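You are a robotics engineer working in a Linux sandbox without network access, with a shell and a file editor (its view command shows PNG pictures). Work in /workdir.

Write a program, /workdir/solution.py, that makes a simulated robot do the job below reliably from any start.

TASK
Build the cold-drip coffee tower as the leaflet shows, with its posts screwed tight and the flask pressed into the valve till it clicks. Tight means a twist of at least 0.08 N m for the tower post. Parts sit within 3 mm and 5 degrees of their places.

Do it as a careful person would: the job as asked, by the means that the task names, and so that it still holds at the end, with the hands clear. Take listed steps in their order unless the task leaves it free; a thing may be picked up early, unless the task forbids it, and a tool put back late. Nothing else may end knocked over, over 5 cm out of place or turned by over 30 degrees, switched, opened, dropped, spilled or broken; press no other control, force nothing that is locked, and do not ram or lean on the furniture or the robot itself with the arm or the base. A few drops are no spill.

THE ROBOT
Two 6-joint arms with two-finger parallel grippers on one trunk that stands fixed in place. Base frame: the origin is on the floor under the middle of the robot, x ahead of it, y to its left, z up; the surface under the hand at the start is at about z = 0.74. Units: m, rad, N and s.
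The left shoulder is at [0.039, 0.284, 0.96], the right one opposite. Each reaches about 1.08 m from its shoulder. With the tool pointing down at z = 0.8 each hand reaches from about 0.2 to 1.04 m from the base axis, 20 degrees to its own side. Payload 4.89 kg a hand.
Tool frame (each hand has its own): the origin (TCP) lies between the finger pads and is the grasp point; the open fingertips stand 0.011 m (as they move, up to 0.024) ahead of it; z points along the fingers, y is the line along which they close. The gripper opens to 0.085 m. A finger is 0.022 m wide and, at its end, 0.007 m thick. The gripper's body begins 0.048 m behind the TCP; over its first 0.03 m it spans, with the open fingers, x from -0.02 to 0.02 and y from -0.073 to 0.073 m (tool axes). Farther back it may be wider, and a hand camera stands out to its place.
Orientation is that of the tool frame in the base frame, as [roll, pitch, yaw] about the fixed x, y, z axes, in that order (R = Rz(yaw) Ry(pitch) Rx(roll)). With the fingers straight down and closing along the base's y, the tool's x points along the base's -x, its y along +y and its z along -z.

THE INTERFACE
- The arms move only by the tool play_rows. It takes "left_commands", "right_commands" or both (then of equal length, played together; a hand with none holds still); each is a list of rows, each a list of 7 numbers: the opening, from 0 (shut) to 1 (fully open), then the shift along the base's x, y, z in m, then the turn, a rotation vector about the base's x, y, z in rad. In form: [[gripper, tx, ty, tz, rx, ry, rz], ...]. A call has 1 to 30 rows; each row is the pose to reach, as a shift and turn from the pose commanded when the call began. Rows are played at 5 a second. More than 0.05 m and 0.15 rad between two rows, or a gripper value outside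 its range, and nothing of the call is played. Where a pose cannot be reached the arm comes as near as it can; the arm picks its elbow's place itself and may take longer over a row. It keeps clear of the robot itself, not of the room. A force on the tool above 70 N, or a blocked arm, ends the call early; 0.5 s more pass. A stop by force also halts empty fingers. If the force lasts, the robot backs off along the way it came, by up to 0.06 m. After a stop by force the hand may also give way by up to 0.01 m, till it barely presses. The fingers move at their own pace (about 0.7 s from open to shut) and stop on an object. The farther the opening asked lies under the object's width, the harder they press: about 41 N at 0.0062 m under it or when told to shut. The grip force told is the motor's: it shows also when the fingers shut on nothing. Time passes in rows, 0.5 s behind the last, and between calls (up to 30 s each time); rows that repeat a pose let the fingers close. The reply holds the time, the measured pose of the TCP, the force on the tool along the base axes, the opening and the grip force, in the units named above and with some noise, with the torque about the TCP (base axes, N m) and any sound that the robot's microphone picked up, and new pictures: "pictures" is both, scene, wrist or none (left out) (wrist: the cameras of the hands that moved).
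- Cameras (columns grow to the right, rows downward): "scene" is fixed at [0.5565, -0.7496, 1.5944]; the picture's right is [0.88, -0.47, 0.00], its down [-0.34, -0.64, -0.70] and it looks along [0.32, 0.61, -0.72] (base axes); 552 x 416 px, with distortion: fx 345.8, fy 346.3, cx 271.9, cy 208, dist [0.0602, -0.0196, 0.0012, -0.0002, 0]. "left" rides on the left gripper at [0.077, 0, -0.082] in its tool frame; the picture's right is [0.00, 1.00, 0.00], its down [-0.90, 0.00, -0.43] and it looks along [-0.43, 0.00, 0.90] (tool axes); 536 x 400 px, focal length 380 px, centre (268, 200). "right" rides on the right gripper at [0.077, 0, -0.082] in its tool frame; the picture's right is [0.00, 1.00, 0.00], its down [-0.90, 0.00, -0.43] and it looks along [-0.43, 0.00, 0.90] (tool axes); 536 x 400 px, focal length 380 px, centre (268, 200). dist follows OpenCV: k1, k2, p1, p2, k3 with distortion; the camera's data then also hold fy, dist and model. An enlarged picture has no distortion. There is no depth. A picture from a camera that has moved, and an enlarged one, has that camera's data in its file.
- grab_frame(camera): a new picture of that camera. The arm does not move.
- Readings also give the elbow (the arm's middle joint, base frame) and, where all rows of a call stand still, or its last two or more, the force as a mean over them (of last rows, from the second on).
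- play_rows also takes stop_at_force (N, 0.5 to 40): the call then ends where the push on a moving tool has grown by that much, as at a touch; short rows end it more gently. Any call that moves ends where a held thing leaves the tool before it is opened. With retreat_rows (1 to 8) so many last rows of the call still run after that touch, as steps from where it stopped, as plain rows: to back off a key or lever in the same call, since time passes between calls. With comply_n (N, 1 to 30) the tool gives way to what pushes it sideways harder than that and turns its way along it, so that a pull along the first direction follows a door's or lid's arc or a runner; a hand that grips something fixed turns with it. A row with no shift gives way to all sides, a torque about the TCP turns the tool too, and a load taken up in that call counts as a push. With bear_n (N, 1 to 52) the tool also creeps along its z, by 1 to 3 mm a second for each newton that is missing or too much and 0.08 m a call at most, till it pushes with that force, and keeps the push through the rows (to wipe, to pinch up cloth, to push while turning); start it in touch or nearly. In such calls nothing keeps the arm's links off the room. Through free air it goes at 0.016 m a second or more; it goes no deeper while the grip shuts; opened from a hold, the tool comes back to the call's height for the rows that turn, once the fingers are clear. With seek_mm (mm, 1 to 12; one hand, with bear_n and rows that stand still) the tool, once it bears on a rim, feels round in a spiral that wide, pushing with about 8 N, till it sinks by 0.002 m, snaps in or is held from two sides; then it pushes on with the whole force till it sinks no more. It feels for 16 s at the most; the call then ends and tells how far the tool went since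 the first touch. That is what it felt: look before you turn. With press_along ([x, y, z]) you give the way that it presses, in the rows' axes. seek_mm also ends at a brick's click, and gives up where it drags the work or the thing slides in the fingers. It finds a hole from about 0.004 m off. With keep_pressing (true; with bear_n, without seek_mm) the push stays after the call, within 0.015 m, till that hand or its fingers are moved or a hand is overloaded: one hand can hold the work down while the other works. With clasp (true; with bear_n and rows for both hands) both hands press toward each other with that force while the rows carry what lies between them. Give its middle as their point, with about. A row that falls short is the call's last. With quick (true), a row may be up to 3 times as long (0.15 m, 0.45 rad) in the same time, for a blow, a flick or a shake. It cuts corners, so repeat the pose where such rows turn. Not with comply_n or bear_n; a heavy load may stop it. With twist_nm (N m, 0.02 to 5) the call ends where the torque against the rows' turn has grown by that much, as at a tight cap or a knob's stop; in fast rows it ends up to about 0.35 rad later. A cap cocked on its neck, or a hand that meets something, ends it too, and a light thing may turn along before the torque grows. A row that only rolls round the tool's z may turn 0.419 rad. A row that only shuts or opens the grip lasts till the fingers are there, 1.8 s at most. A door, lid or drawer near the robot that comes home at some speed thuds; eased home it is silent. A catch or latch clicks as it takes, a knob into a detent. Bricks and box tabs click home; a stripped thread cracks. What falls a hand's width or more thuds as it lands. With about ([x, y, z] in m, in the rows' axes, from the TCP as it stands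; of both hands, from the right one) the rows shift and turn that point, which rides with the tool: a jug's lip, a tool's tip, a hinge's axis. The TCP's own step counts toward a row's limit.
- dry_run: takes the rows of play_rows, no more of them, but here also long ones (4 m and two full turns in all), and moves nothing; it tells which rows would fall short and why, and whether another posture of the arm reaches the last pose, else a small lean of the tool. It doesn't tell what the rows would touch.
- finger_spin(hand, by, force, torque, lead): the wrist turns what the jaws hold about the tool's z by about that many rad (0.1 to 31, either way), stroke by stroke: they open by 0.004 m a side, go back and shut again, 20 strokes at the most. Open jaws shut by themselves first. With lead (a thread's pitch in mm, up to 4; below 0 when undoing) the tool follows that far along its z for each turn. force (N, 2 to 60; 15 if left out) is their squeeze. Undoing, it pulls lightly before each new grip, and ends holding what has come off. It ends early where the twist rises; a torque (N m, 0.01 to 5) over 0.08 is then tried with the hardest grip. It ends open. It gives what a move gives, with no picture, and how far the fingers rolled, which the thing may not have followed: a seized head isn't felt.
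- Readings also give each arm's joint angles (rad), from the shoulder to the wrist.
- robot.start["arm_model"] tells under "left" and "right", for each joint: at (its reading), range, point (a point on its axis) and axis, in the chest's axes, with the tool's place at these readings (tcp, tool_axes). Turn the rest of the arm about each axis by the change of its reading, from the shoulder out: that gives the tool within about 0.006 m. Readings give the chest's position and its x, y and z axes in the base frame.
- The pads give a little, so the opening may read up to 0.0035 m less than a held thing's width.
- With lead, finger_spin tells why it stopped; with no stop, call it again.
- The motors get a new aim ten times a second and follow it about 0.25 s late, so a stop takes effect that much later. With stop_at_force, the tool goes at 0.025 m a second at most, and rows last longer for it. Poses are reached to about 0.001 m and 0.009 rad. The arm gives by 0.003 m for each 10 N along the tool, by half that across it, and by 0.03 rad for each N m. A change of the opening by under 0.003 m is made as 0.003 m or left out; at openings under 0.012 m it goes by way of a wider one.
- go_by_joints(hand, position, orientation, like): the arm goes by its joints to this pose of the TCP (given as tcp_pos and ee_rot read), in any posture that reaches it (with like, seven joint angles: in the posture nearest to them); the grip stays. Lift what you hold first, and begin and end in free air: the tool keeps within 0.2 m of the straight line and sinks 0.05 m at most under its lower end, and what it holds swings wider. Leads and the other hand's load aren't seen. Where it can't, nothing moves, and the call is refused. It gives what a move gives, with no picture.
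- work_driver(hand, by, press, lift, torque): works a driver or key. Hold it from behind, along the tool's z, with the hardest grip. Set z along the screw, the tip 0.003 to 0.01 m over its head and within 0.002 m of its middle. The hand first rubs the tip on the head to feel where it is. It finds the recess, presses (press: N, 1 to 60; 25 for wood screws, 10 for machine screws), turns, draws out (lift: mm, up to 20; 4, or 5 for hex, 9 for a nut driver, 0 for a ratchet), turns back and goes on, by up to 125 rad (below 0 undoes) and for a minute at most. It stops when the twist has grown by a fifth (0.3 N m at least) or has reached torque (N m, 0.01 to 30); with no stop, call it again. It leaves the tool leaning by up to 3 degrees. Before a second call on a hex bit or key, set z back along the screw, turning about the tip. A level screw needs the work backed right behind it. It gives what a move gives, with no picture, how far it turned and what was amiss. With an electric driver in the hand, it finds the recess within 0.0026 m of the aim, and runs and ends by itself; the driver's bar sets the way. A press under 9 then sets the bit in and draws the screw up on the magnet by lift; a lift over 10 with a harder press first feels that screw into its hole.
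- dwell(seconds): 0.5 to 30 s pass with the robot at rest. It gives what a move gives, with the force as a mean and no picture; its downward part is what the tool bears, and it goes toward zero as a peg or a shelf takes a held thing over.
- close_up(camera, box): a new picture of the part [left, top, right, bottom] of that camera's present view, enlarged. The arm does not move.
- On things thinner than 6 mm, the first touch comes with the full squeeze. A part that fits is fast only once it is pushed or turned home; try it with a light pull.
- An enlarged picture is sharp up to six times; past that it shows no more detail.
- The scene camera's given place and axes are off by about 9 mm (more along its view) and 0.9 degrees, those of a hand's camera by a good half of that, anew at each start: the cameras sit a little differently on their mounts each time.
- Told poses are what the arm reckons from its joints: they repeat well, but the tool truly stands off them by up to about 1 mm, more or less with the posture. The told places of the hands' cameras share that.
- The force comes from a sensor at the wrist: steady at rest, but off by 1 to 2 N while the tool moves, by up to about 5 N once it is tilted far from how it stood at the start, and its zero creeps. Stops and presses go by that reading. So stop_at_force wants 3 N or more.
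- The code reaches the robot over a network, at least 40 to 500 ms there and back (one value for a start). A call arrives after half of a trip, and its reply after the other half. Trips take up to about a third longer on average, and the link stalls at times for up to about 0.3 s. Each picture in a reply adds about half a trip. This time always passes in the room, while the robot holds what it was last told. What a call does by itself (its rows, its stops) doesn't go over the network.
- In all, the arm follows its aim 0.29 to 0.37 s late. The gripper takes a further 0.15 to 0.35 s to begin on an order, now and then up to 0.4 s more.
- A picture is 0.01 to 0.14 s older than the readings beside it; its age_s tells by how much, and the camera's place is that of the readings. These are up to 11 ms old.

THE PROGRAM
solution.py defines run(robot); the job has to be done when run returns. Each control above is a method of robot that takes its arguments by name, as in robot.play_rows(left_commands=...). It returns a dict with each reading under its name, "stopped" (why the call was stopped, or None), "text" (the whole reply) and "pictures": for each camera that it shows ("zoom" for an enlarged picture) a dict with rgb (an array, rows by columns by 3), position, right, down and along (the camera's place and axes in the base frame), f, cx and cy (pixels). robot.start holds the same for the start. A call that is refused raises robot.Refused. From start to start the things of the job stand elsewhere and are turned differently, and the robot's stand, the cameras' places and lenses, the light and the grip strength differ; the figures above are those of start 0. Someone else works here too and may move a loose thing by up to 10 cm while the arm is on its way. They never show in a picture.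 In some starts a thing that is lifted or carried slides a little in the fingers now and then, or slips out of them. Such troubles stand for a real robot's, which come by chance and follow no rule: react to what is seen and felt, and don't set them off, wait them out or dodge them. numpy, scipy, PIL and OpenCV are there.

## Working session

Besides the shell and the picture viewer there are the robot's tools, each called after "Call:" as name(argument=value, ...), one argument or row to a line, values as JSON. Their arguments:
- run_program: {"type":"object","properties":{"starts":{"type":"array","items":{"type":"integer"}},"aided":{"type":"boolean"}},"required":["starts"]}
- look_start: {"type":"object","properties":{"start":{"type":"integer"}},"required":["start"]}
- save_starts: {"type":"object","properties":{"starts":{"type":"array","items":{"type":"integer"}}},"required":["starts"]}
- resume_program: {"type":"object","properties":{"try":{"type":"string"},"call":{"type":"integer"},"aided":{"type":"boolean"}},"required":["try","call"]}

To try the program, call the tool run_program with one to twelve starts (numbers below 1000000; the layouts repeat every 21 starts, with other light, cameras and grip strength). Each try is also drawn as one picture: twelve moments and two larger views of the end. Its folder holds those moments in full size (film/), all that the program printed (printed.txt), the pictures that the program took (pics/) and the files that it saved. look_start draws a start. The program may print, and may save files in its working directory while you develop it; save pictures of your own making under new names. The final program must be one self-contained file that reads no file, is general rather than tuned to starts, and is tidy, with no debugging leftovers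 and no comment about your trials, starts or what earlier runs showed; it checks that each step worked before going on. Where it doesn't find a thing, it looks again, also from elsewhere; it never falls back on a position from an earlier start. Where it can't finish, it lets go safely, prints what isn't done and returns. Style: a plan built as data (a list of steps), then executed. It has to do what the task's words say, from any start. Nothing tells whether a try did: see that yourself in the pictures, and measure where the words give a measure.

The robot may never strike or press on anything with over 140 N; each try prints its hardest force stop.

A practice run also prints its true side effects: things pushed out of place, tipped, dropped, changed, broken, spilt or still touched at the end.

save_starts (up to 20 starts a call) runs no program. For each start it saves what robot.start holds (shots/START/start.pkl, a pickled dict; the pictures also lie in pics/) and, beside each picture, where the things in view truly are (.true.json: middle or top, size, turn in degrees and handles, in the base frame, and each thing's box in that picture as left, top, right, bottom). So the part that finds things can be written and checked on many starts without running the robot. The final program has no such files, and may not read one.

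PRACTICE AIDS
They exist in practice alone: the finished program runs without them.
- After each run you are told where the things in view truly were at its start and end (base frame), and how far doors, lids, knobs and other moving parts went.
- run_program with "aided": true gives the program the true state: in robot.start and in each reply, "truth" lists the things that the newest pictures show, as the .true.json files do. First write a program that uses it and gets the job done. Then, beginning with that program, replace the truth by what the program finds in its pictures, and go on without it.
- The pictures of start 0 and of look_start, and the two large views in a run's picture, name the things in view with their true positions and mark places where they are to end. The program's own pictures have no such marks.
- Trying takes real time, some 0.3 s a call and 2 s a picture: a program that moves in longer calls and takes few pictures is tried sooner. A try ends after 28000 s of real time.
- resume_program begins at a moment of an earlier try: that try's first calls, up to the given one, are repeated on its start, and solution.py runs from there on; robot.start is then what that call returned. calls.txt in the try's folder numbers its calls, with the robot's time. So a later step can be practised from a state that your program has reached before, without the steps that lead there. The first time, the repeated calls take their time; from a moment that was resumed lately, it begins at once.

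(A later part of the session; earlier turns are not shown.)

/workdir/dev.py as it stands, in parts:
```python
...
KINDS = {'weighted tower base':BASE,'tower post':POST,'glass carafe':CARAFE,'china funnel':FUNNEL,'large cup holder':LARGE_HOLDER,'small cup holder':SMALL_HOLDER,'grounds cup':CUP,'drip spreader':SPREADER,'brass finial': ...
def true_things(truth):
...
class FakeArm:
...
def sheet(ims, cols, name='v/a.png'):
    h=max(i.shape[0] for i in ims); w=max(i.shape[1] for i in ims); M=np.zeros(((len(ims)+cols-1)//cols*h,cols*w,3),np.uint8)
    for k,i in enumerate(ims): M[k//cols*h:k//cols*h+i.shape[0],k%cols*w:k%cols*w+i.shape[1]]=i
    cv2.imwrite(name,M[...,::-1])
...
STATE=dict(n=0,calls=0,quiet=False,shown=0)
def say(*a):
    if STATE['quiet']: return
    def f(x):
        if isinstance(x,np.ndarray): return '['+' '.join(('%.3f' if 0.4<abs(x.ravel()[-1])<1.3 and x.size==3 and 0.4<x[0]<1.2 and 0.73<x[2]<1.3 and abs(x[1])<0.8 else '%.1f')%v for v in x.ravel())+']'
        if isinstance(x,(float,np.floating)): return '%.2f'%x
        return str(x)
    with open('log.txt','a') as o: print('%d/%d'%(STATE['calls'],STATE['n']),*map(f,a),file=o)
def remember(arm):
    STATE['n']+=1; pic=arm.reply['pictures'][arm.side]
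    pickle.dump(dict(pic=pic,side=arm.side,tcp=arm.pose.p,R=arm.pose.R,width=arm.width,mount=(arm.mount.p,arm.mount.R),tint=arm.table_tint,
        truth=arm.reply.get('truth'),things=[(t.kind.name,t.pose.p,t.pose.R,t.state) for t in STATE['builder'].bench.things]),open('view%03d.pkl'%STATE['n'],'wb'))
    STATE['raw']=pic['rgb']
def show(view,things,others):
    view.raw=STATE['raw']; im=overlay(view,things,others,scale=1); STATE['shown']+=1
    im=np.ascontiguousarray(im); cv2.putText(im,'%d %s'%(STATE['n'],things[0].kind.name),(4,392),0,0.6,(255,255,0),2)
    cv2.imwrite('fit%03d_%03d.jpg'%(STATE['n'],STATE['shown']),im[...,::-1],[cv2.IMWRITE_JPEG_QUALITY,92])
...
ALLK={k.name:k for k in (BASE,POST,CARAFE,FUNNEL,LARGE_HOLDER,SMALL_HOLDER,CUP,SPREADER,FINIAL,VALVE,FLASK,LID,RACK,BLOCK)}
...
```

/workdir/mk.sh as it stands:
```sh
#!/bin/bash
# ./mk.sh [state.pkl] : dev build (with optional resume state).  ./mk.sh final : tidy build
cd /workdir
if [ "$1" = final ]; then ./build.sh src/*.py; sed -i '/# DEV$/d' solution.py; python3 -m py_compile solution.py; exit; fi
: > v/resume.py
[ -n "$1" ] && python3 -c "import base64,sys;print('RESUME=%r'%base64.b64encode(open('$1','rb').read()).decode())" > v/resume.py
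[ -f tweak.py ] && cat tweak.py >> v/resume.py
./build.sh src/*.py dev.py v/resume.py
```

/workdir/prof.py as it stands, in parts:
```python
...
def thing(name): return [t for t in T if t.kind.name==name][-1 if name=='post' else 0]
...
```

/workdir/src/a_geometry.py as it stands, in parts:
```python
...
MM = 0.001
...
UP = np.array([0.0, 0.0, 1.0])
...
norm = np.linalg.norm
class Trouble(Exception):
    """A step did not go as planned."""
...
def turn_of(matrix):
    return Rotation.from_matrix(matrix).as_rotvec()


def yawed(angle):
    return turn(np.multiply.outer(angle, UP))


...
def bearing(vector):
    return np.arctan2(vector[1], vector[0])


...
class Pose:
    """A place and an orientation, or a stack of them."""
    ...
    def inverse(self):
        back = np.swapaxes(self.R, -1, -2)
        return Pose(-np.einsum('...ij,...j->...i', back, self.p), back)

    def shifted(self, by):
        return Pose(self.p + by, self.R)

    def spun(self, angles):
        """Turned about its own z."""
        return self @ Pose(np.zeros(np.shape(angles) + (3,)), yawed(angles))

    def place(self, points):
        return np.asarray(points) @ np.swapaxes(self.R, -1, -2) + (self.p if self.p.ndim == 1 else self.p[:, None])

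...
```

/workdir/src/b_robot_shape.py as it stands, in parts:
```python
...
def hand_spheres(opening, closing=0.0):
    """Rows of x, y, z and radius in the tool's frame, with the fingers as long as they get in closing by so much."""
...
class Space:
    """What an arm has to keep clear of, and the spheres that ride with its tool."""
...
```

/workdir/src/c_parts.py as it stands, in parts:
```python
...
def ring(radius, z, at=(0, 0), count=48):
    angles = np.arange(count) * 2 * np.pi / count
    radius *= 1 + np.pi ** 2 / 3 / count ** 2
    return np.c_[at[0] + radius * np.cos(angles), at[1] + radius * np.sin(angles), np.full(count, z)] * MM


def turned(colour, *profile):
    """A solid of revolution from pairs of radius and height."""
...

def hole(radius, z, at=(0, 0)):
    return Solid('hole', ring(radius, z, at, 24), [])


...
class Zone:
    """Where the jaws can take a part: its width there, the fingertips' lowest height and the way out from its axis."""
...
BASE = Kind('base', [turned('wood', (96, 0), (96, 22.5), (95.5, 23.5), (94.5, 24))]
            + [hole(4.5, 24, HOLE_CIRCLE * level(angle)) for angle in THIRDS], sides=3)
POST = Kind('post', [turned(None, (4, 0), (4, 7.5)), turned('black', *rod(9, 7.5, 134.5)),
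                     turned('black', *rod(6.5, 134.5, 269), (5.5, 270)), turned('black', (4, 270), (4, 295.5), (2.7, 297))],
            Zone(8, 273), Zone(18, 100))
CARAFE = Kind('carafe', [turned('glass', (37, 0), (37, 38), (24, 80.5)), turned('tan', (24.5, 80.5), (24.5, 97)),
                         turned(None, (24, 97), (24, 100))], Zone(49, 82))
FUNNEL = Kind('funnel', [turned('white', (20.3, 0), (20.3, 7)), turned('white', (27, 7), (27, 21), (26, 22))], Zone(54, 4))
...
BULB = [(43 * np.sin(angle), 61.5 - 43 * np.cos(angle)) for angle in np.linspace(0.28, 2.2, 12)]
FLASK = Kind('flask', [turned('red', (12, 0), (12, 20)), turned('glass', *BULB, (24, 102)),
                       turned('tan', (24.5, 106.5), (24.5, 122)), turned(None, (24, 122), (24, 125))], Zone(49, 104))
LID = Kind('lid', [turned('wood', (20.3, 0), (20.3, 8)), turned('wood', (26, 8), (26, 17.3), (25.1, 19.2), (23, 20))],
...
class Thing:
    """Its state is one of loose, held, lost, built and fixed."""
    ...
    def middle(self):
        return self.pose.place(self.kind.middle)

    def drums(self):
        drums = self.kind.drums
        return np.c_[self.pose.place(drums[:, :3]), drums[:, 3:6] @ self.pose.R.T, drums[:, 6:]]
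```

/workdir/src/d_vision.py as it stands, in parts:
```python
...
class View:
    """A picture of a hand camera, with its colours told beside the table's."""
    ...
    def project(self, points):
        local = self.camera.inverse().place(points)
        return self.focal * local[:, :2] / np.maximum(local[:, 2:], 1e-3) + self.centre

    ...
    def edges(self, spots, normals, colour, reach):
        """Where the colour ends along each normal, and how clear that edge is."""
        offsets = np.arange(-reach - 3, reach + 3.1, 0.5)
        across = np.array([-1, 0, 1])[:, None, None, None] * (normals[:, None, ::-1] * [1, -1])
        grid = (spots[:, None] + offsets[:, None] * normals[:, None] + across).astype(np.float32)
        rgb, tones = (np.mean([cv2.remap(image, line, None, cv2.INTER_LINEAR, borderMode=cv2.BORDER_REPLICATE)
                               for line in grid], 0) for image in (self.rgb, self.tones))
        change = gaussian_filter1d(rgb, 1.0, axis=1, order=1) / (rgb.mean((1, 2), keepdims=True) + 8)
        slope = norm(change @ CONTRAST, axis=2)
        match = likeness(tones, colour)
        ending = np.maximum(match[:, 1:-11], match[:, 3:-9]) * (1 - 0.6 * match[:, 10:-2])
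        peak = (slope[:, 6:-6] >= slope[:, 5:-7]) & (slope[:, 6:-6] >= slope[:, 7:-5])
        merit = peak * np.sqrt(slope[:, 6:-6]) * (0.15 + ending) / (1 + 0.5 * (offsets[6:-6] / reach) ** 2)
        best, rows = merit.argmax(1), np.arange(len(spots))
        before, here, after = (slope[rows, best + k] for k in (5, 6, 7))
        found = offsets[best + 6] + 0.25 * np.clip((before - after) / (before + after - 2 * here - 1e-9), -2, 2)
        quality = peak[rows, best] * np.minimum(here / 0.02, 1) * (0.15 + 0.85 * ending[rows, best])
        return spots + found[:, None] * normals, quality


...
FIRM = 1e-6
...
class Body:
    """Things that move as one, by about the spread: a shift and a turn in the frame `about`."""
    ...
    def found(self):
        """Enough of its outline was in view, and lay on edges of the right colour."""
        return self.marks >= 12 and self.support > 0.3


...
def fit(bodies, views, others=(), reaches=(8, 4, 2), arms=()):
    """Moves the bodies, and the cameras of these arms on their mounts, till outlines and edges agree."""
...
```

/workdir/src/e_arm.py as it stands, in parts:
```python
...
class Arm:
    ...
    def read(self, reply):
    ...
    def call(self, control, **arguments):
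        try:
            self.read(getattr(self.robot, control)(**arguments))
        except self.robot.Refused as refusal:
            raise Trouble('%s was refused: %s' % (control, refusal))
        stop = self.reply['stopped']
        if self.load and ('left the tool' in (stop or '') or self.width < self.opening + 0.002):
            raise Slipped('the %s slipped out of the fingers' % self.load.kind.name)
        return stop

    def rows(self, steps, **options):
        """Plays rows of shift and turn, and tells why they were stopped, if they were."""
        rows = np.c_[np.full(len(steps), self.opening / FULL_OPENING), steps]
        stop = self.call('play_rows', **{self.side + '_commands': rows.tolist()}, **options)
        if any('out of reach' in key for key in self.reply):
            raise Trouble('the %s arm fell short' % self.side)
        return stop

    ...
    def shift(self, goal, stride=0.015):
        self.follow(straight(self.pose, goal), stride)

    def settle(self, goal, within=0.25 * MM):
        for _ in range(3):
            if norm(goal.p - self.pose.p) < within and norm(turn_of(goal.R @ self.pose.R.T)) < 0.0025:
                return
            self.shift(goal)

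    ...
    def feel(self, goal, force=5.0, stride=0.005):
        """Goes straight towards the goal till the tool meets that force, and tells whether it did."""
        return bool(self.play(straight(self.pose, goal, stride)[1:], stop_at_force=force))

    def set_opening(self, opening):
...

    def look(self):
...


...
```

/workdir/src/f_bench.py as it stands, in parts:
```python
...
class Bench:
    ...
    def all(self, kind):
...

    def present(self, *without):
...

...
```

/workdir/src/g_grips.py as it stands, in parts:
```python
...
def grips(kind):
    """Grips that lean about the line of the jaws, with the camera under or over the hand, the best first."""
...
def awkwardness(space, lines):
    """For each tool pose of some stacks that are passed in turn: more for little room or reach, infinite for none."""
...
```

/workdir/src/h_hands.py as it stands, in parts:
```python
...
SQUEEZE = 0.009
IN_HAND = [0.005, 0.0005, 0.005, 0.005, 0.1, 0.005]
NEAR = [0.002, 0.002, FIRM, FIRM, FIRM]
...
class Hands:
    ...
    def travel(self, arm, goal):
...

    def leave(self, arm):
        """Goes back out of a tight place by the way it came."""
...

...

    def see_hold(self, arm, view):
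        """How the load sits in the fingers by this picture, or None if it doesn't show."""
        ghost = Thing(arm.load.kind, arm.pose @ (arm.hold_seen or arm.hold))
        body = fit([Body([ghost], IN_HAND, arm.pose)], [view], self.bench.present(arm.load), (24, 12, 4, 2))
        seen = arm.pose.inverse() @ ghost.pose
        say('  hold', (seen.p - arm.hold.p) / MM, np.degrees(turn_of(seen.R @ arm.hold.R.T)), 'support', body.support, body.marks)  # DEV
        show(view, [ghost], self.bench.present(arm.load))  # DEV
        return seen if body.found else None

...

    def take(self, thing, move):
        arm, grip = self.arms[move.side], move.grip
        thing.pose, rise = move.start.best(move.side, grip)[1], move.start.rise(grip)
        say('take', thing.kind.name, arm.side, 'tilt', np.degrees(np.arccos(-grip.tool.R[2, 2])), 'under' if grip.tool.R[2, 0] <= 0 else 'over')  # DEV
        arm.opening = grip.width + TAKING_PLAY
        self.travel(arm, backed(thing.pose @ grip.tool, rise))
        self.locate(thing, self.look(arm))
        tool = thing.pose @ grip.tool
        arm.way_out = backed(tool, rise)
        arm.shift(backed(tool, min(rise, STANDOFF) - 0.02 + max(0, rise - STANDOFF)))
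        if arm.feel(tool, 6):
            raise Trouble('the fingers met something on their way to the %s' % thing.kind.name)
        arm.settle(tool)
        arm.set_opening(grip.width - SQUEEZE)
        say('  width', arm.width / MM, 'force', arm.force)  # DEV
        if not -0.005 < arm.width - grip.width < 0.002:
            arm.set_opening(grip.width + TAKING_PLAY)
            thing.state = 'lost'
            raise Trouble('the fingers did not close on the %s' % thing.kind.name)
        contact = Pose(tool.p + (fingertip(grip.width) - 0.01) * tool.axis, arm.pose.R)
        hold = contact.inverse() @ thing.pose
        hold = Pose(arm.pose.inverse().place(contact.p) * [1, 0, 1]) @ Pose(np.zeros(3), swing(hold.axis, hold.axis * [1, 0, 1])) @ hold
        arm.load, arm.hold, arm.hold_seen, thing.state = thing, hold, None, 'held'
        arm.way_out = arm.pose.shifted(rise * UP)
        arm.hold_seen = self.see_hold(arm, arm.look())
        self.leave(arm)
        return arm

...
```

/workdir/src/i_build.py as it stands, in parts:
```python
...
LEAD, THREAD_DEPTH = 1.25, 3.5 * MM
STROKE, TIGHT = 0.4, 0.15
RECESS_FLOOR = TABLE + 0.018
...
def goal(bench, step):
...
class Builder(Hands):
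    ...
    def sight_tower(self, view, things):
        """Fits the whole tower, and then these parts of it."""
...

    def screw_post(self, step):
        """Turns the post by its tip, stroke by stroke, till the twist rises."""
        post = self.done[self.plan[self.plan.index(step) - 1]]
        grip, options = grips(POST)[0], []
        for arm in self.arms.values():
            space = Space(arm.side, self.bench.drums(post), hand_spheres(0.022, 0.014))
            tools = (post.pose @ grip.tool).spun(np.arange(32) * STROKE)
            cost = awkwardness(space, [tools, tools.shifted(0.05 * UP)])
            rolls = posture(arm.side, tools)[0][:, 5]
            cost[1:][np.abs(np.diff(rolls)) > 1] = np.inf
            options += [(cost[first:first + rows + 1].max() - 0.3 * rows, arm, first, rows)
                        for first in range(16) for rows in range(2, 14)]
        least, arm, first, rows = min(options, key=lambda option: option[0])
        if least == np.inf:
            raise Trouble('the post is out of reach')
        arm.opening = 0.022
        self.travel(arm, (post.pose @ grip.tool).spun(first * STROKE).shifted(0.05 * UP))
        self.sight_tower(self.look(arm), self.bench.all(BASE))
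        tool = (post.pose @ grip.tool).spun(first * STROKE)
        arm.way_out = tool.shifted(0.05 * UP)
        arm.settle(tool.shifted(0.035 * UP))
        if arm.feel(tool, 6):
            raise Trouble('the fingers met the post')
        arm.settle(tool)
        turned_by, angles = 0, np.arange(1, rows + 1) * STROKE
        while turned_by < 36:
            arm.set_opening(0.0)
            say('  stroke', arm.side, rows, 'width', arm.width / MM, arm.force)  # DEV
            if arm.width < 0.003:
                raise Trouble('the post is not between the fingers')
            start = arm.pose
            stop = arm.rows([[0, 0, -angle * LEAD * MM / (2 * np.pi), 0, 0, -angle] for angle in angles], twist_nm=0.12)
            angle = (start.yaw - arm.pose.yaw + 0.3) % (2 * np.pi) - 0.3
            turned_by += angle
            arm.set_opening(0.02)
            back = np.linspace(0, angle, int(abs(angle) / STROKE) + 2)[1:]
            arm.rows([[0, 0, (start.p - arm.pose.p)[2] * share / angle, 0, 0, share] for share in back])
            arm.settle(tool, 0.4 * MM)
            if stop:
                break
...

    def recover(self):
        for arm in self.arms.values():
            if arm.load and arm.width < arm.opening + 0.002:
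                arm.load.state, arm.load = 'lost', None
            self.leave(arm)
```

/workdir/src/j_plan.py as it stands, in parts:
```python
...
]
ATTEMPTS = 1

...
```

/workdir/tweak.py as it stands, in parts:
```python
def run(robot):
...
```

Call:
resume_program(
  try="018_start0",
  call=149,
)

```text
start 0: the program ran to its end; ended at 432 s after 21 calls; force stops 0; side effects: none; picture: runs/019_start0/film.png
truly, at the start (base frame, m): weighted tower base middle [0.758, 0.097, 0.752], turned -92.0 degrees; brass finial middle [0.671, -0.321, 0.751], turned -32.0 degrees; brass finial middle [0.794, -0.136, 0.751], turned 18.0 degrees; brass finial middle [0.901, 0.076, 0.751], turned 0.0 degrees; large cup holder middle [0.686, 0.316, 0.747], turned 14.0 degrees; small cup holder middle [0.775, 0.583, 0.747], turned -3.0 degrees; glass carafe middle [0.679, -0.085, 0.79], turned -2.0 degrees; china funnel middle [0.641, -0.194, 0.751], turned 35.0 degrees; grounds cup middle [0.87, -0.302, 0.789], turned 173.0 degrees; drip spreader middle [0.74, -0.367, 0.762], turned -170.0 degrees; drip valve middle [0.83, -0.08, 0.766], turned 63.0 degrees; flask lid middle [0.827, -0.201, 0.75], turned 26.0 degrees; tower post middle [0.893, 0.385, 0.894], turned -110.0 degrees; tower post middle [0.874, 0.334, 0.894], turned -110.0 degrees; tower post middle [0.855, 0.282, 0.894], turned -110.0 degrees; water flask middle [0.571, -0.354, 0.781], turned -107.0 degrees
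truly, at the end (base frame, m): weighted tower base middle [0.688, 0.035, 0.752], turned -97.0 degrees; brass finial middle [0.671, -0.321, 0.751], turned -32.0 degrees; brass finial middle [0.794, -0.136, 0.751], turned 18.0 degrees; brass finial middle [0.901, 0.076, 0.751], turned 0.0 degrees; large cup holder middle [0.686, 0.316, 0.747], turned 14.0 degrees; small cup holder middle [0.775, 0.583, 0.747], turned -3.0 degrees; glass carafe middle [0.718, -0.138, 0.79], turned 83.0 degrees; china funnel middle [0.641, -0.194, 0.751], turned 35.0 degrees; grounds cup middle [0.87, -0.302, 0.789], turned 173.0 degrees; drip spreader middle [0.74, -0.367, 0.762], turned -170.0 degrees; drip valve middle [0.83, -0.08, 0.766], turned 63.0 degrees; flask lid middle [0.827, -0.201, 0.75], turned 26.0 degrees; tower post middle [0.874, 0.334, 0.894], turned -110.0 degrees; tower post middle [0.761, 0.027, 0.905], turned -120.0 degrees; water flask middle [0.571, -0.354, 0.781], turned -107.0 degrees; flask block middle [0.74, -0.27, 0.752], turned -90.0 degrees
```

```bash
cd /workdir; cut -c1-700 runs/019_start0/log.txt
```

```text
119/29 start yaw -1.13 z 1057.60 F [3.0 -0.4 0.6] T [-7.0 -2.0 2.0] w 8.00 40.50 None
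120/29 stroke yaw 0.70 z 1056.20 F [2.7 -0.4 -0.2] T [7.0 10.0 -8.0] w 8.00 41.00 stopped in row 12 (left hand): the torque grew by the amount asked; the commanded pose is now the measured one
121/29 rest yaw 0.71 z 1056.20 F [2.2 -0.1 -0.2] T [2.0 17.0 0.0] w 8.00 41.00 None
122/29 open yaw 0.71 z 1057.30 F [0.5 0.4 0.3] T [-5.0 8.0 1.0] w 19.90 0.00 None
123/29 rest yaw 0.71 z 1057.30 F [0.3 0.3 0.2] T [-3.0 6.0 0.0] w 19.90 0.00 None
124/29 back yaw 2.71 z 1057.60 F [0.800 -0.200 1.000] T [2.0 12.0 1.0] w 19.90 0.00 None
126/29 shut yaw 2.71 z 1057.40 F [3.4 0.6 1.3] T [0.0 2.0 3.0] w 8.00 40.70 None
127/29 slow yaw 2.67 z 1057.30 F [3.9 1.4 1.4] T [-14.0 11.0 5.0] w 8.00 41.10 None
128/29 slow yaw 2.63 z 1057.60 F [3.1 1.4 1.3] T [-10.0 9.0 5.0] w 8.00 40.90 None
129/29 slow yaw 2.60 z 1057.60 F [3.5 1.2 0.5] T [-10.0 2.0 4.0] w 8.00 41.00 None
130/29 slow yaw 2.55 z 1057.80 F [3.9 0.9 1.2] T [0.0 19.0 2.0] w 8.00 41.30 None
131/29 slow yaw 2.51 z 1057.60 F [3.3 1.0 0.0] T [-17.0 -8.0 6.0] w 8.00 40.60 None
132/29 slow yaw 2.48 z 1057.60 F [3.4 -0.6 1.0] T [-4.0 14.0 6.0] w 8.00 40.40 None
133/29 slow yaw 2.44 z 1057.70 F [3.5 0.9 0.8] T [-3.0 10.0 4.0] w 8.00 40.50 None
134/29 slow yaw 2.39 z 1057.60 F [3.4 -0.1 2.1] T [-12.0 17.0 7.0] w 8.00 41.30 None
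135/29 slow yaw 2.35 z 1057.70 F [3.2 0.6 0.7] T [1.0 3.0 10.0] w 8.00 40.40 None
136/29 slow yaw 2.31 z 1057.80 F [3.1 0.3 0.6] T [-5.0 -13.0 8.0] w 8.00 40.90 None
137/29 open yaw 2.31 z 1057.30 F [0.6 0.2 0.1] T [-3.0 11.0 1.0] w 19.90 0.00 None
138/29 time_s: 422.1
left_tcp_pos: [0.7608, 0.0283, 1.0567]
left_ee_rot: [3.14, -0.003, 1.403]
left_ft_force: [0.0, 0.5, -0.5]
left_mean force: [0.58, 0.64, -0.06]
left_ft_torque: [-0.07, 0.03, 0.0]
left_gripper_width: 0.0141
left_grasp_force: 0.1
left_joint angles: [0.344, 0.789, 0.0, 0.681, 1.471, 1.574, -1.395]
left_elbow: [0.342, 0.312, 1.2591]
right_tcp_pos: [0.4503, -0.5499, 1.1405]
right_ee_rot: [-3.14, -0.002, -3.136]
right_ft_force: [-0.1, -0.6, -0.5]
right_mean force: [-0.09, -0.66, -0.59]
right_ft_torque: [0.08, -0.01, 0.0]
right_gripper_width: 0.058
right_grasp_force: 0.2
right_joint angles: [-0.651, -0.244, 0.0, 1.789, 1.545, 1.573, -0.656]
right_elbow: [-0.017, -0.3518, 1.372]
chest position: [0.0, -0.0, 0.9599]
chest axes: [[1.0, 0.0, 0.0], [0.0, 1.0, 0.0], [0.0, 0.0, 1.0]]
fingers rolled: 3.002
strokes: 3
139/29 43, 0.312, 1.2579]
right_tcp_pos: [0.4503, -0.5499, 1.1405]
right_ee_rot: [-3.14, -0.002, -3.136]
right_ft_force: [0.2, -0.8, -0.6]
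right_mean force: [-0.06, -0.64, -0.62]
right_ft_torque: [0.11, 0.03, -0.01]
right_gripper_width: 0.058
right_grasp_force: 0.1
right_joint angles: [-0.651, -0.244, 0.0, 1.789, 1.545, 1.573, -0.656]
right_elbow: [-0.017, -0.3518, 1.372]
chest position: [0.0, -0.0, 0.9599]
chest axes: [[1.0, 0.0, 0.0], [0.0, 1.0, 0.0], [0.0, 0.0, 1.0]]
fingers rolled: 0.995
strokes: 1
```

```bash
cd /workdir; rm tweak.py; cat lib.py; cat >> dev.py <<'EOF'
def load_view(f):
    d=pickle.load(open(f,'rb')); a=FakeArm(d['side']); a.pose=Pose(d['tcp'],d['R']); a.width=d['width']; a.mount=Pose(*d['mount']); a.table_tint=d['tint']
    v=View(a,d['pic']); v.raw=d['pic']['rgb']; v.things=[Thing(ALLK[n],Pose(p,R),s) for n,p,R,s in d['things']]; v.truth=d['truth']; return v
def wire(v,pose,profiles,box,scale=4):
    x0,y0,x1,y1=box; im=cv2.resize(v.raw[y0:y1,x0:x1],None,fx=scale,fy=scale,interpolation=cv2.INTER_CUBIC).astype(float)
    im=np.clip((im-im.mean())*1.8+130,0,255).astype(np.uint8)
    for prof,col in profiles:
        uv=v.project(pose.place(np.vstack([ring(*p) for p in prof]))); h=cv2.convexHull(uv.astype(np.float32))[:,0]
        for a,b in zip(h,np.roll(h,-1,0)):
            for s in np.arange(0,1,5/max(norm(b-a),5)):
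                q=a+(b-a)*s; cv2.circle(im,tuple((((q-[x0,y0]+.5)*scale-.5)*8).round().astype(int)),8,col,-1,shift=3)
    return im[::-1,::-1]
EOF
cat > t.py <<'EOF'
exec(open('lib.py').read())
ims=[]
for n in (21,22,23):
    v=load_view('runs/018_start0/view%03d.pkl'%n); t=[t for t in v.things if t.kind is CARAFE][0]
    c=v.project(t.middle[None])[0].astype(int); c=c.clip([110,150],[426,250])
    ims.append(wire(v,t.pose,[([(37,0),(37,38),(24,80.5)],(255,0,0)),([(34,3),(34,38),(21,80.5)],(0,0,255)),([(24.5,80.5),(24.5,97)],(0,255,0)),([(24,97),(24,100)],(255,255,0))],(c[0]-110,c[1]-150,c[0]+110,c[1]+150),3))
sheet(ims,3)
EOF
rm -f v/a.png; python3 t.py
```

```text
import glob
for f in sorted(glob.glob('/workdir/src/*.py')): exec(compile(open(f).read(),f,'exec'))
exec(open('/workdir/dev.py').read())
np.set_printoptions(suppress=True,linewidth=160,precision=3)
```

View /workdir/v/a.png

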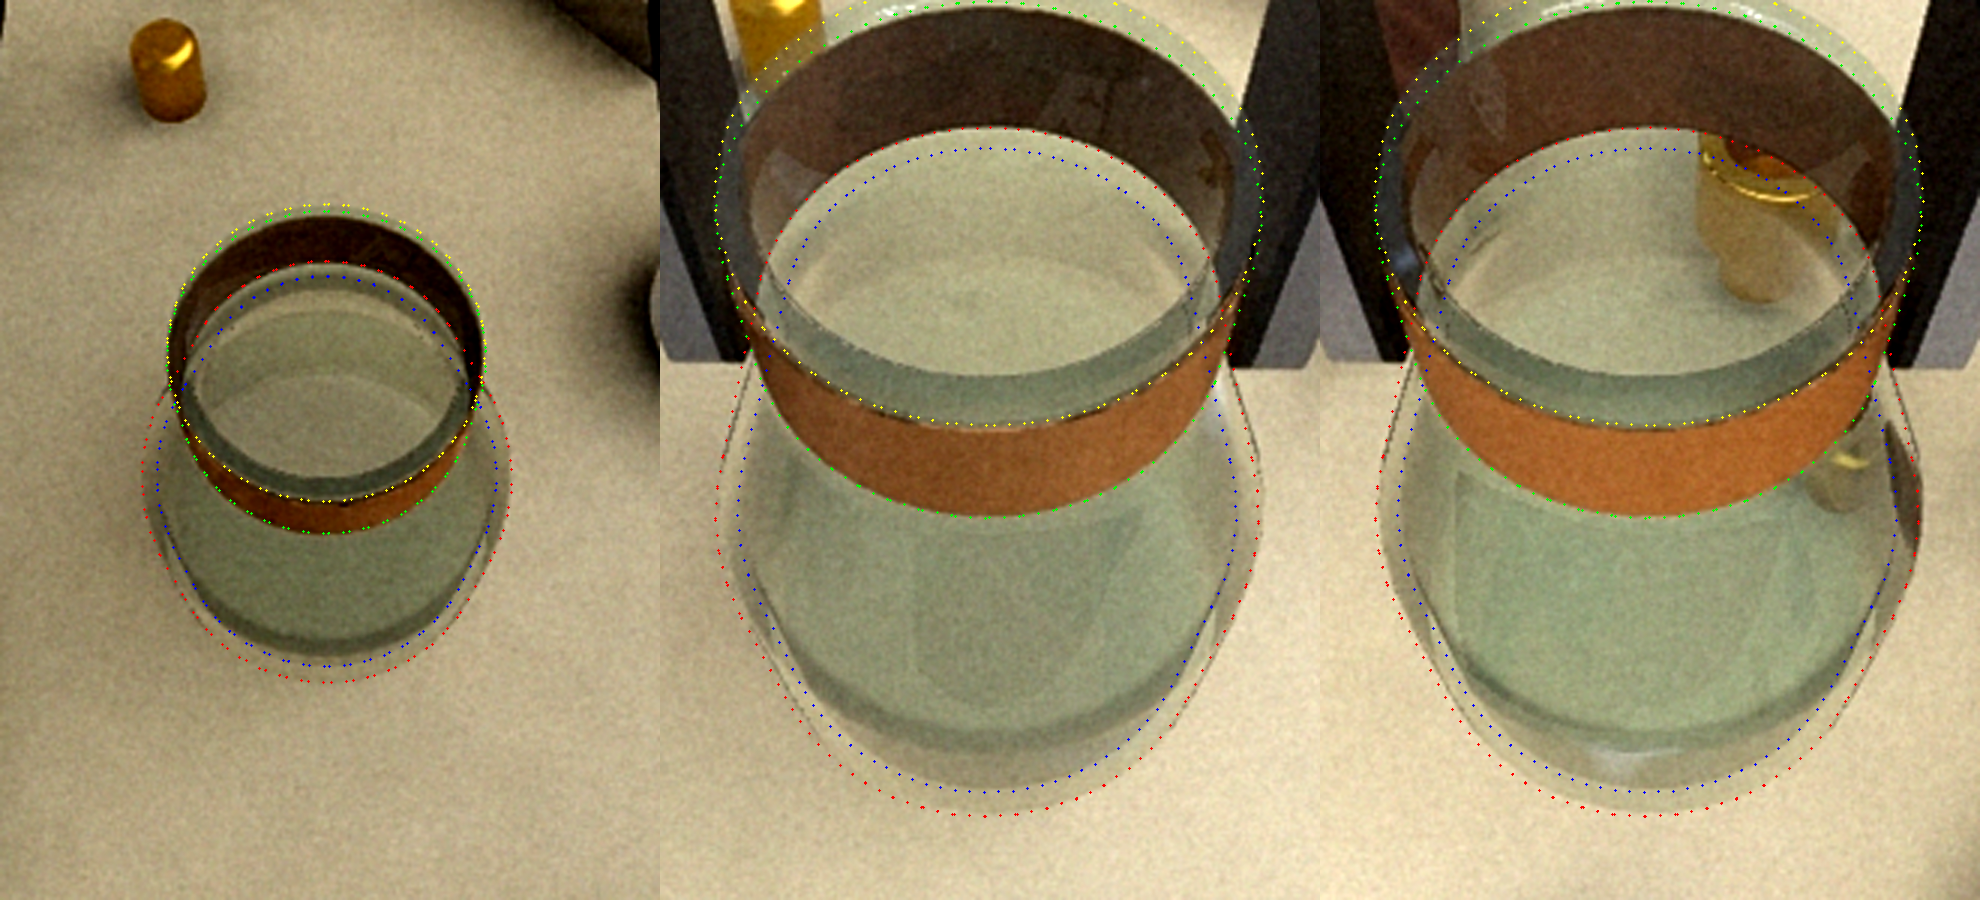

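```bash
cd /workdir; cat > t.py <<'EOF'
exec(open('lib.py').read())
for n in (25,28,29,30):
    v=load_view('runs/018_start0/view%03d.pkl'%n); print(n,v.tool.p.round(4),[(t.kind.name,t.pose.p.round(4),round(np.degrees(t.pose.yaw),1)) for t in v.things if t.state in('built','held') or t.kind is BASE])
    if n==30:
        T=[t for t in v.things if t.state=='built']; fit([Body(T,[0.01, 0.01, FIRM, FIRM, FIRM, 0.1], Pose(T[0].pose.p))],[v],v.things,(12,6,2)); print([t.pose.p.round(4) for t in T])
EOF
python3 t.py; ls runs/018_start0/pics | tail -3; nproc
```

```text
25 [0.675 0.046 0.965] [('base', array([0.675, 0.035, 0.74 ]), np.float64(-121.7))]
28 [0.753 0.035 1.139] [('base', array([0.681, 0.038, 0.74 ]), np.float64(-3.6)), ('post', array([0.756, 0.032, 0.84 ]), np.float64(-60.1))]
29 [0.753 0.034 1.138] [('base', array([0.681, 0.039, 0.74 ]), np.float64(-3.3))]
30 [0.755 0.034 1.108] [('base', array([0.681, 0.039, 0.74 ]), np.float64(-3.3)), ('post', array([0.755, 0.035, 0.76 ]), np.float64(-60.1))]
[array([0.682, 0.038, 0.74 ]), array([0.756, 0.032, 0.76 ])]
146_left.png
148_left.json
148_left.png
2
```

```bash
cd /workdir; python3 - <<'EOF'
import re
def sub(f,a,b,n=1):
    s=open(f).read(); assert s.count(a)>=1,(f,a); open(f,'w').write(s.replace(a,b) if n==0 else s.replace(a,b,n))
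sub('src/c_parts.py',"Zone(8, 273), Zone(18, 100))","Zone(13, 240), Zone(18, 100))")
sub('src/c_parts.py',"""turned('tan', (24.5, 80.5), (24.5, 97)),
                         turned(None, (24, 97), (24, 100))], Zone(49, 82))""","""*neck(100)], Zone(49, 82))""")
sub('src/c_parts.py',"""turned('glass', *BULB, (24, 102)),
                       turned('tan', (24.5, 106.5), (24.5, 122)), turned(None, (24, 122), (24, 125))], Zone(49, 104))""","""turned('glass', *BULB, (24, 102)), *neck(125)], Zone(49, 104))""")
sub('src/c_parts.py',"def hole(radius","""def neck(top):
    \"\"\"A glass neck in a sleeve, whose far side shows through the glass no farther than the mouth.\"\"\"
    return [turned('tan', (24.5, top - 19.3), (24.5, top - 10), (21.5, top - 1.5)), turned(None, (24.5, top - 10), (24.5, top))]


def hole(radius""")
s=open('src/i_build.py').read()
a=s.index("    def screw_post"); b=s.index("    def recover")
s=s[:a]+'''    def screw_post(self, step):
        """Turns the post by its shaft till the twist rises."""
        post, grip, options = self.done[self.plan[self.plan.index(step) - 1]], grips(POST)[0], []
        spins, rise = np.arange(16) * np.pi / 8, 0.07
        for arm in self.arms.values():
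            tools = (post.pose @ grip.tool).spun(spins)
            cost = awkwardness(Space(arm.side, self.bench.drums(post), hand_spheres(0.03, 0.02)), [tools, tools.shifted(rise * UP)])
            cost = np.max([np.roll(cost, shift) for shift in range(-3, 4)], 0)
            options.append((cost.min(), arm, spins[cost.argmin()]))
        least, arm, spin = min(options, key=lambda option: option[0])
        if least == np.inf:
            raise Trouble('the post is out of reach')
        arm.opening = 0.032
        self.travel(arm, (post.pose @ grip.tool).spun(spin).shifted(rise * UP))
        self.sight_tower(self.look(arm), self.bench.all(BASE))
        tool = (post.pose @ grip.tool).spun(spin)
        arm.way_out = tool.shifted(rise * UP)
        arm.shift(arm.way_out)
        if arm.feel(tool, 6):
            raise Trouble('the fingers met the post')
        arm.settle(tool)
        stop = arm.call('finger_spin', hand=arm.side, by=26, force=25, torque=TIGHT, lead=LEAD)
        say('screwed', stop, arm.reply.get('fingers rolled'), arm.reply.get('strokes'))  # DEV
        arm.set_opening(0.026)
        arm.way_out = arm.pose.shifted(rise * UP)
        self.leave(arm)
        if not stop or 'torque' not in stop:
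            raise Trouble('the post did not come tight')
        post.pose = post.pose.shifted(-THREAD_DEPTH * UP)
        return post

'''+s[b:]
s=s.replace("STROKE, TIGHT = 0.4, 0.15","TIGHT = 0.14")
open('src/i_build.py','w').write(s)
sub('src/e_arm.py',"        stop = self.reply['stopped']\n","        trace(self, control, arguments)  # DEV\n        stop = self.reply['stopped']\n")
sub('src/e_arm.py',"""        for _ in range(3):
            if norm""","""        for _ in range(3):
            note('settle', (goal.p - self.pose.p) / MM, turn_of(goal.R @ self.pose.R.T) / MM)  # DEV
            if norm""")
sub('dev.py',"def remember(arm):","""def note(*a):
    with open('trace.txt','a') as o: print('     ',*[x.round(1) if isinstance(x,np.ndarray) else x for x in a],file=o)
def trace(arm,control,k):
    r=arm.reply; rows=k.get(arm.side+'_commands',[[0]*7]); extra={a:b for a,b in r.items() if not a.startswith(('left_','right_','chest')) and a not in ('text','pictures','time_s','truth') and b is not None}
    with open('trace.txt','a') as o: print(STATE['calls'],'t%.0f'%r['time_s'],arm.side[0],control[:6],len(rows),(np.array(rows[-1][1:4])/MM).round(1),'p',(arm.pose.p/MM).round(1),'F',arm.force,'T',arm.torque,'w%.1f'%(arm.width/MM),str(extra)[:150] if extra else '',file=o)
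def errors(arm):
    out=[]; T=true_things(arm.reply.get('truth') or [])
    for t in STATE['builder'].bench.things:
        c=[u for u in T if u.kind is t.kind]
        if c and t.state in ('held','built'):
            u=min(c,key=lambda u:norm(u.middle-t.middle)); e=(u.middle-t.middle)/MM
            if t.state=='held' or norm(e)>1.8: out.append('%s%s %s t%.0f'%('*'*(t.state=='held'),t.kind.name[:5],e.round(1),[x['tilt'] for x in arm.reply['truth'] if KINDS.get(x['name']) is t.kind and norm(np.array(x['centre'])-u.middle)<0.03][0]))
    if out: say('    true-est',*out)
def remember(arm):""")
sub('dev.py',"    STATE['raw']=pic['rgb']","    STATE['raw']=pic['rgb']; errors(arm)")
EOF
cat > t.py <<'EOF'
exec(open('lib.py').read())
for g in grips(POST)[:6]: print(g.cost, g.tool.p, np.degrees(np.arccos(-g.tool.R[2,2])))
for n in (22,23,27,28):
    v=load_view('runs/018_start0/view%03d.pkl'%n); t=[t for t in v.things if t.state=='held'][0]
    for re in ((24,12,4,2),(6,3,2),(3,2)):
        g=Thing(t.kind,t.pose); b=fit([Body([g],IN_HAND,v.tool)],[v],[u for u in v.things if u is not t],re)
        d=v.tool.inverse()@g.pose; h=v.tool.inverse()@t.pose
        print(n,re,(d.p-h.p)/MM,np.degrees(turn_of(d.R@h.R.T)),b.support,b.marks)
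EOF
python3 t.py
```

```text
0.0 [0.    0.    0.264] 0.0
0.12566370614359174 [-0.003  0.     0.266] 12.000000000000018
0.25132741228718347 [-0.003  0.     0.266] 12.000000000000018
0.2617993877991494 [-0.006  0.     0.267] 24.99999999999999
0.36651914291880916 [-0.008  0.     0.266] 34.999999999999986
0.47123889803846897 [-0.01   0.     0.265] 45.00000000000001
22 (24, 12, 4, 2) [-8.283 -0.218 -0.259] [ 0.097 -5.277  0.059] 0.5628415300546448 183
22 (6, 3, 2) [-0.391 -0.181 -0.813] [ 0.114 -0.434 -0.002] 0.47668393782383417 193
22 (3, 2) [-0.323 -0.181 -0.821] [ 0.115 -0.393 -0.003] 0.47150259067357514 193
23 (24, 12, 4, 2) [-5.45  -0.407 -0.31 ] [ 0.256 -3.529  0.022] 0.5645161290322581 186
23 (6, 3, 2) [-0.463 -0.541 -0.871] [ 0.307 -0.516  0.006] 0.5634517766497462 197
23 (3, 2) [-0.47  -0.522 -0.869] [ 0.317 -0.519  0.009] 0.5803108808290155 193
27 (24, 12, 4, 2) [-2.059 -0.368  2.209] [ 0.064 -0.006  0.012] 0.9743589743589743 39
27 (6, 3, 2) [-2.019 -0.374  2.349] [0.065 0.024 0.013] 0.9534883720930233 43
27 (3, 2) [-1.811 -0.392  2.482] [0.069 0.08  0.013] 0.9761904761904762 42
28 (24, 12, 4, 2) [ 0.531 -0.626  3.161] [0.097 0.589 0.015] 0.82 50
28 (6, 3, 2) [ 0.203 -0.626  4.117] [0.093 0.701 0.016] 0.803921568627451 51
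28 (3, 2) [ 0.55  -0.617  3.317] [0.091 0.616 0.017] 0.7962962962962963 54
```

```bash
cd /workdir; python3 - <<'EOF'
def sub(f,a,b,n=1):
    s=open(f).read(); assert s.count(a)>=1,(f,a); open(f,'w').write(s.replace(a,b) if n==0 else s.replace(a,b,n))
s=open('src/h_hands.py').read()
a=s.index("    def see_hold"); b=s.index("    def take(")
s=s[:a]+'''    def see_hold(self, arm, view, start, spread, reaches=(5, 3, 2)):
        """How the load sits in the fingers by this picture, and how well that fits."""
        ghost = Thing(arm.load.kind, arm.pose @ start)
        pads = Pose(arm.pose.p, yawed(bearing(arm.pose.R[:, 1]) - np.pi / 2))
        body = fit([Body([ghost], spread, pads)], [view], self.bench.present(arm.load), reaches)
        seen = arm.pose.inverse() @ ghost.pose
        say('  hold', pads.R.T @ (ghost.pose.p - arm.load.pose.p) / MM, np.degrees(turn_of(seen.R @ arm.hold.R.T)), 'support', body.support, body.marks)  # DEV
        show(view, [ghost], self.bench.present(arm.load))  # DEV
        return seen, body.support

    def check_hold(self, arm, view):
        """Takes up any slide of the load since it was last seen."""
        before, clearness = arm.hold_seen
        seen, support = self.see_hold(arm, view, before, SLIDING)
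        if support < 0.7 * clearness:
            seen, support = max([(seen, support), self.see_hold(arm, view, before, SLIDING, (24, 12, 4, 2))], key=lambda it: it[1])
        skin = arm.load.kind.skin
        if support > 0.3 and norm(seen.place(skin) - before.place(skin), axis=1).max() > 0.001:
            arm.hold, arm.hold_seen = seen @ before.inverse() @ arm.hold, (seen, clearness)
            say('  SLID')  # DEV
        arm.load.pose = arm.pose @ arm.hold

'''+s[b:]
s=s.replace("IN_HAND = [0.005, 0.0005, 0.005, 0.005, 0.1, 0.005]","STANDING = [0.002, 0.002, FIRM, FIRM, FIRM, FIRM]\nSLIDING = [0.00005, 0.0005, 0.005, 0.002, 0.02, FIRM]")
s=s.replace("""        arm.load, arm.hold, arm.hold_seen, thing.state = thing, hold, None, 'held'
        arm.way_out = arm.pose.shifted(rise * UP)
        arm.hold_seen = self.see_hold(arm, arm.look())
""","""        arm.load, arm.hold, thing.state = thing, hold, 'held'
        arm.way_out, view = arm.pose.shifted(rise * UP), arm.look()
        seen, support = self.see_hold(arm, view, hold, STANDING)
        if support > 0.3:
            arm.hold = hold.shifted((seen.p - hold.p) * [1, 0, 1])
        arm.hold_seen = self.see_hold(arm, view, seen, SLIDING)
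""")
open('src/h_hands.py','w').write(s)
sub('src/d_vision.py',"        return spots + found[:, None] * normals, quality","        return spots + found[:, None] * normals, quality")
sub('src/j_plan.py',"ATTEMPTS = 1","ATTEMPTS = 2")
EOF
./mk.sh; (for i in $(seq 1 200); do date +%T; top -bn1 | sed -n '3p;8,11p' | cut -c1-100; sleep 20; done > v/top.txt 2>&1 &)
```

```text
(no output)
```

Call:
run_program(
  starts=[0,1,2],
  aided=true,
)

```text
start 0: the program ran to its end; ended at 917 s after 305 calls; force stops 0; side effects: none; picture: runs/020_start0/film.png
truly, at the start (base frame, m): weighted tower base middle [0.758, 0.097, 0.752], turned -92.0 degrees; brass finial middle [0.671, -0.321, 0.751], turned -32.0 degrees; brass finial middle [0.794, -0.136, 0.751], turned 18.0 degrees; brass finial middle [0.901, 0.076, 0.751], turned 0.0 degrees; large cup holder middle [0.686, 0.316, 0.747], turned 14.0 degrees; small cup holder middle [0.775, 0.583, 0.747], turned -3.0 degrees; glass carafe middle [0.679, -0.085, 0.79], turned -2.0 degrees; china funnel middle [0.641, -0.194, 0.751], turned 35.0 degrees; grounds cup middle [0.87, -0.302, 0.789], turned 173.0 degrees; drip spreader middle [0.74, -0.367, 0.762], turned -170.0 degrees; drip valve middle [0.83, -0.08, 0.766], turned 63.0 degrees; flask lid middle [0.827, -0.201, 0.75], turned 26.0 degrees; tower post middle [0.893, 0.385, 0.894], turned -110.0 degrees; tower post middle [0.874, 0.334, 0.894], turned -110.0 degrees; tower post middle [0.855, 0.282, 0.894], turned -110.0 degrees; water flask middle [0.571, -0.354, 0.781], turned -107.0 degrees
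truly, at the end (base frame, m): weighted tower base middle [0.683, 0.036, 0.752], turned -97.0 degrees; brass finial middle [0.671, -0.321, 0.751], turned -32.0 degrees; brass finial middle [0.794, -0.136, 0.751], turned 18.0 degrees; brass finial middle [0.901, 0.076, 0.751], turned 0.0 degrees; large cup holder middle [0.686, 0.316, 0.747], turned 14.0 degrees; small cup holder middle [0.775, 0.583, 0.747], turned -3.0 degrees; glass carafe middle [0.683, 0.036, 0.808], turned 109.0 degrees; china funnel middle [0.641, -0.194, 0.751], turned 35.0 degrees; grounds cup middle [0.87, -0.302, 0.789], turned 173.0 degrees; drip spreader middle [0.74, -0.367, 0.762], turned -170.0 degrees; drip valve middle [0.83, -0.08, 0.766], turned 63.0 degrees; flask lid middle [0.827, -0.201, 0.75], turned 26.0 degrees; tower post middle [0.756, 0.028, 0.905], turned -135.0 degrees; tower post middle [0.639, -0.023, 0.905], turned 115.0 degrees; tower post middle [0.654, 0.104, 0.905], turned -108.0 degrees; water flask middle [0.571, -0.354, 0.781], turned -107.0 degrees
screw the third post tight: the post did not come tight
put the carafe in the recess: the carafe did not stay in its place
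put the carafe in the recess: the carafe is nowhere in view
not done: put the carafe in the recess

start 1: the program ran to its end; ended at 536 s after 227 calls; force stops 0; side effects: drip post3 is still touched; picture: runs/020_start1/film.png
truly, at the start (base frame, m): weighted tower base middle [0.798, 0.078, 0.752], turned 96.0 degrees; brass finial middle [0.744, -0.295, 0.751], turned -103.0 degrees; brass finial middle [0.937, -0.277, 0.751], turned 40.0 degrees; brass finial middle [0.826, -0.346, 0.751], turned -35.0 degrees; large cup holder middle [0.739, 0.299, 0.747], turned -90.0 degrees; small cup holder middle [0.809, 0.649, 0.747], turned -7.0 degrees; glass carafe middle [0.863, -0.083, 0.79], turned 84.0 degrees; china funnel middle [0.694, -0.144, 0.751], turned 137.0 degrees; grounds cup middle [0.742, -0.382, 0.789], turned 58.0 degrees; drip spreader middle [0.647, 0.082, 0.762], turned -7.0 degrees; drip valve middle [1.041, 0.069, 0.766], turned 29.0 degrees; flask lid middle [0.973, -0.11, 0.75], turned -127.0 degrees; tower post middle [0.891, 0.45, 0.894], turned -56.0 degrees; tower post middle [0.922, 0.405, 0.894], turned -56.0 degrees; tower post middle [0.953, 0.359, 0.894], turned -56.0 degrees; water flask middle [0.825, -0.203, 0.808], turned -71.0 degrees
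truly, at the end (base frame, m): weighted tower base middle [0.713, -0.016, 0.752], turned 95.0 degrees; brass finial middle [0.744, -0.295, 0.751], turned -103.0 degrees; brass finial middle [0.937, -0.277, 0.751], turned 40.0 degrees; brass finial middle [0.826, -0.346, 0.751], turned -35.0 degrees; large cup holder middle [0.739, 0.299, 0.747], turned -90.0 degrees; small cup holder middle [0.809, 0.649, 0.747], turned -7.0 degrees; glass carafe middle [0.863, -0.083, 0.79], turned 84.0 degrees; china funnel middle [0.669, -0.214, 0.751], turned -141.0 degrees; grounds cup middle [0.742, -0.382, 0.789], turned 58.0 degrees; drip spreader middle [0.655, 0.174, 0.762], turned 89.0 degrees; drip valve middle [1.041, 0.069, 0.766], turned 29.0 degrees; flask lid middle [0.973, -0.11, 0.75], turned -127.0 degrees; tower post middle [0.891, 0.45, 0.894], turned -56.0 degrees; tower post middle [0.922, 0.405, 0.894], turned -56.0 degrees; tower post middle [0.499, 0.55, 1.019], turned 164.0 degrees; water flask middle [0.825, -0.203, 0.808], turned -71.0 degrees
stand the first post in its hole: the post does not go into its place
stand the first post in its hole: the post is not where it was
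not done: stand the first post in its hole

start 2: the program ran to its end; ended at 532 s after 167 calls; force stops 0; side effects: none; picture: runs/020_start2/film.png
truly, at the start (base frame, m): weighted tower base middle [0.786, -0.04, 0.752], turned 176.0 degrees; brass finial middle [0.916, 0.072, 0.751], turned -172.0 degrees; brass finial middle [0.63, -0.06, 0.751], turned 66.0 degrees; brass finial middle [0.741, -0.499, 0.751], turned -53.0 degrees; large cup holder middle [0.658, 0.165, 0.747], turned -97.0 degrees; small cup holder middle [0.661, 0.373, 0.747], turned 112.0 degrees; glass carafe middle [0.63, -0.229, 0.79], turned -68.0 degrees; china funnel middle [0.737, -0.236, 0.751], turned 117.0 degrees; grounds cup middle [0.624, -0.422, 0.789], turned 159.0 degrees; drip spreader middle [0.839, -0.41, 0.762], turned 155.0 degrees; drip valve middle [0.747, -0.336, 0.766], turned 42.0 degrees; flask lid middle [0.93, -0.466, 0.75], turned 85.0 degrees; tower post middle [0.941, 0.256, 0.894], turned -124.0 degrees; tower post middle [0.911, 0.21, 0.894], turned -124.0 degrees; tower post middle [0.88, 0.164, 0.894], turned -124.0 degrees; water flask middle [0.943, -0.271, 0.781], turned -44.0 degrees
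truly, at the end (base frame, m): weighted tower base middle [0.714, -0.028, 0.752], turned 175.0 degrees; brass finial middle [0.916, 0.072, 0.751], turned -172.0 degrees; brass finial middle [0.595, -0.139, 0.751], turned -116.0 degrees; brass finial middle [0.741, -0.499, 0.751], turned -53.0 degrees; large cup holder middle [0.658, 0.165, 0.747], turned -97.0 degrees; small cup holder middle [0.661, 0.373, 0.747], turned 112.0 degrees; glass carafe middle [0.63, -0.229, 0.79], turned -68.0 degrees; china funnel middle [0.737, -0.236, 0.751], turned 117.0 degrees; grounds cup middle [0.624, -0.422, 0.789], turned 159.0 degrees; drip spreader middle [0.839, -0.41, 0.762], turned 155.0 degrees; drip valve middle [0.747, -0.336, 0.766], turned 42.0 degrees; flask lid middle [0.93, -0.466, 0.75], turned 85.0 degrees; tower post middle [0.941, 0.255, 0.894], turned -124.0 degrees; tower post middle [0.781, 0.003, 0.908], turned 133.0 degrees; tower post middle [0.707, -0.101, 0.905], turned 125.0 degrees; water flask middle [0.943, -0.271, 0.781], turned -44.0 degrees
screw the second post tight: the post is out of reach
screw the second post tight: the post is out of reach
not done: screw the second post tight
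```

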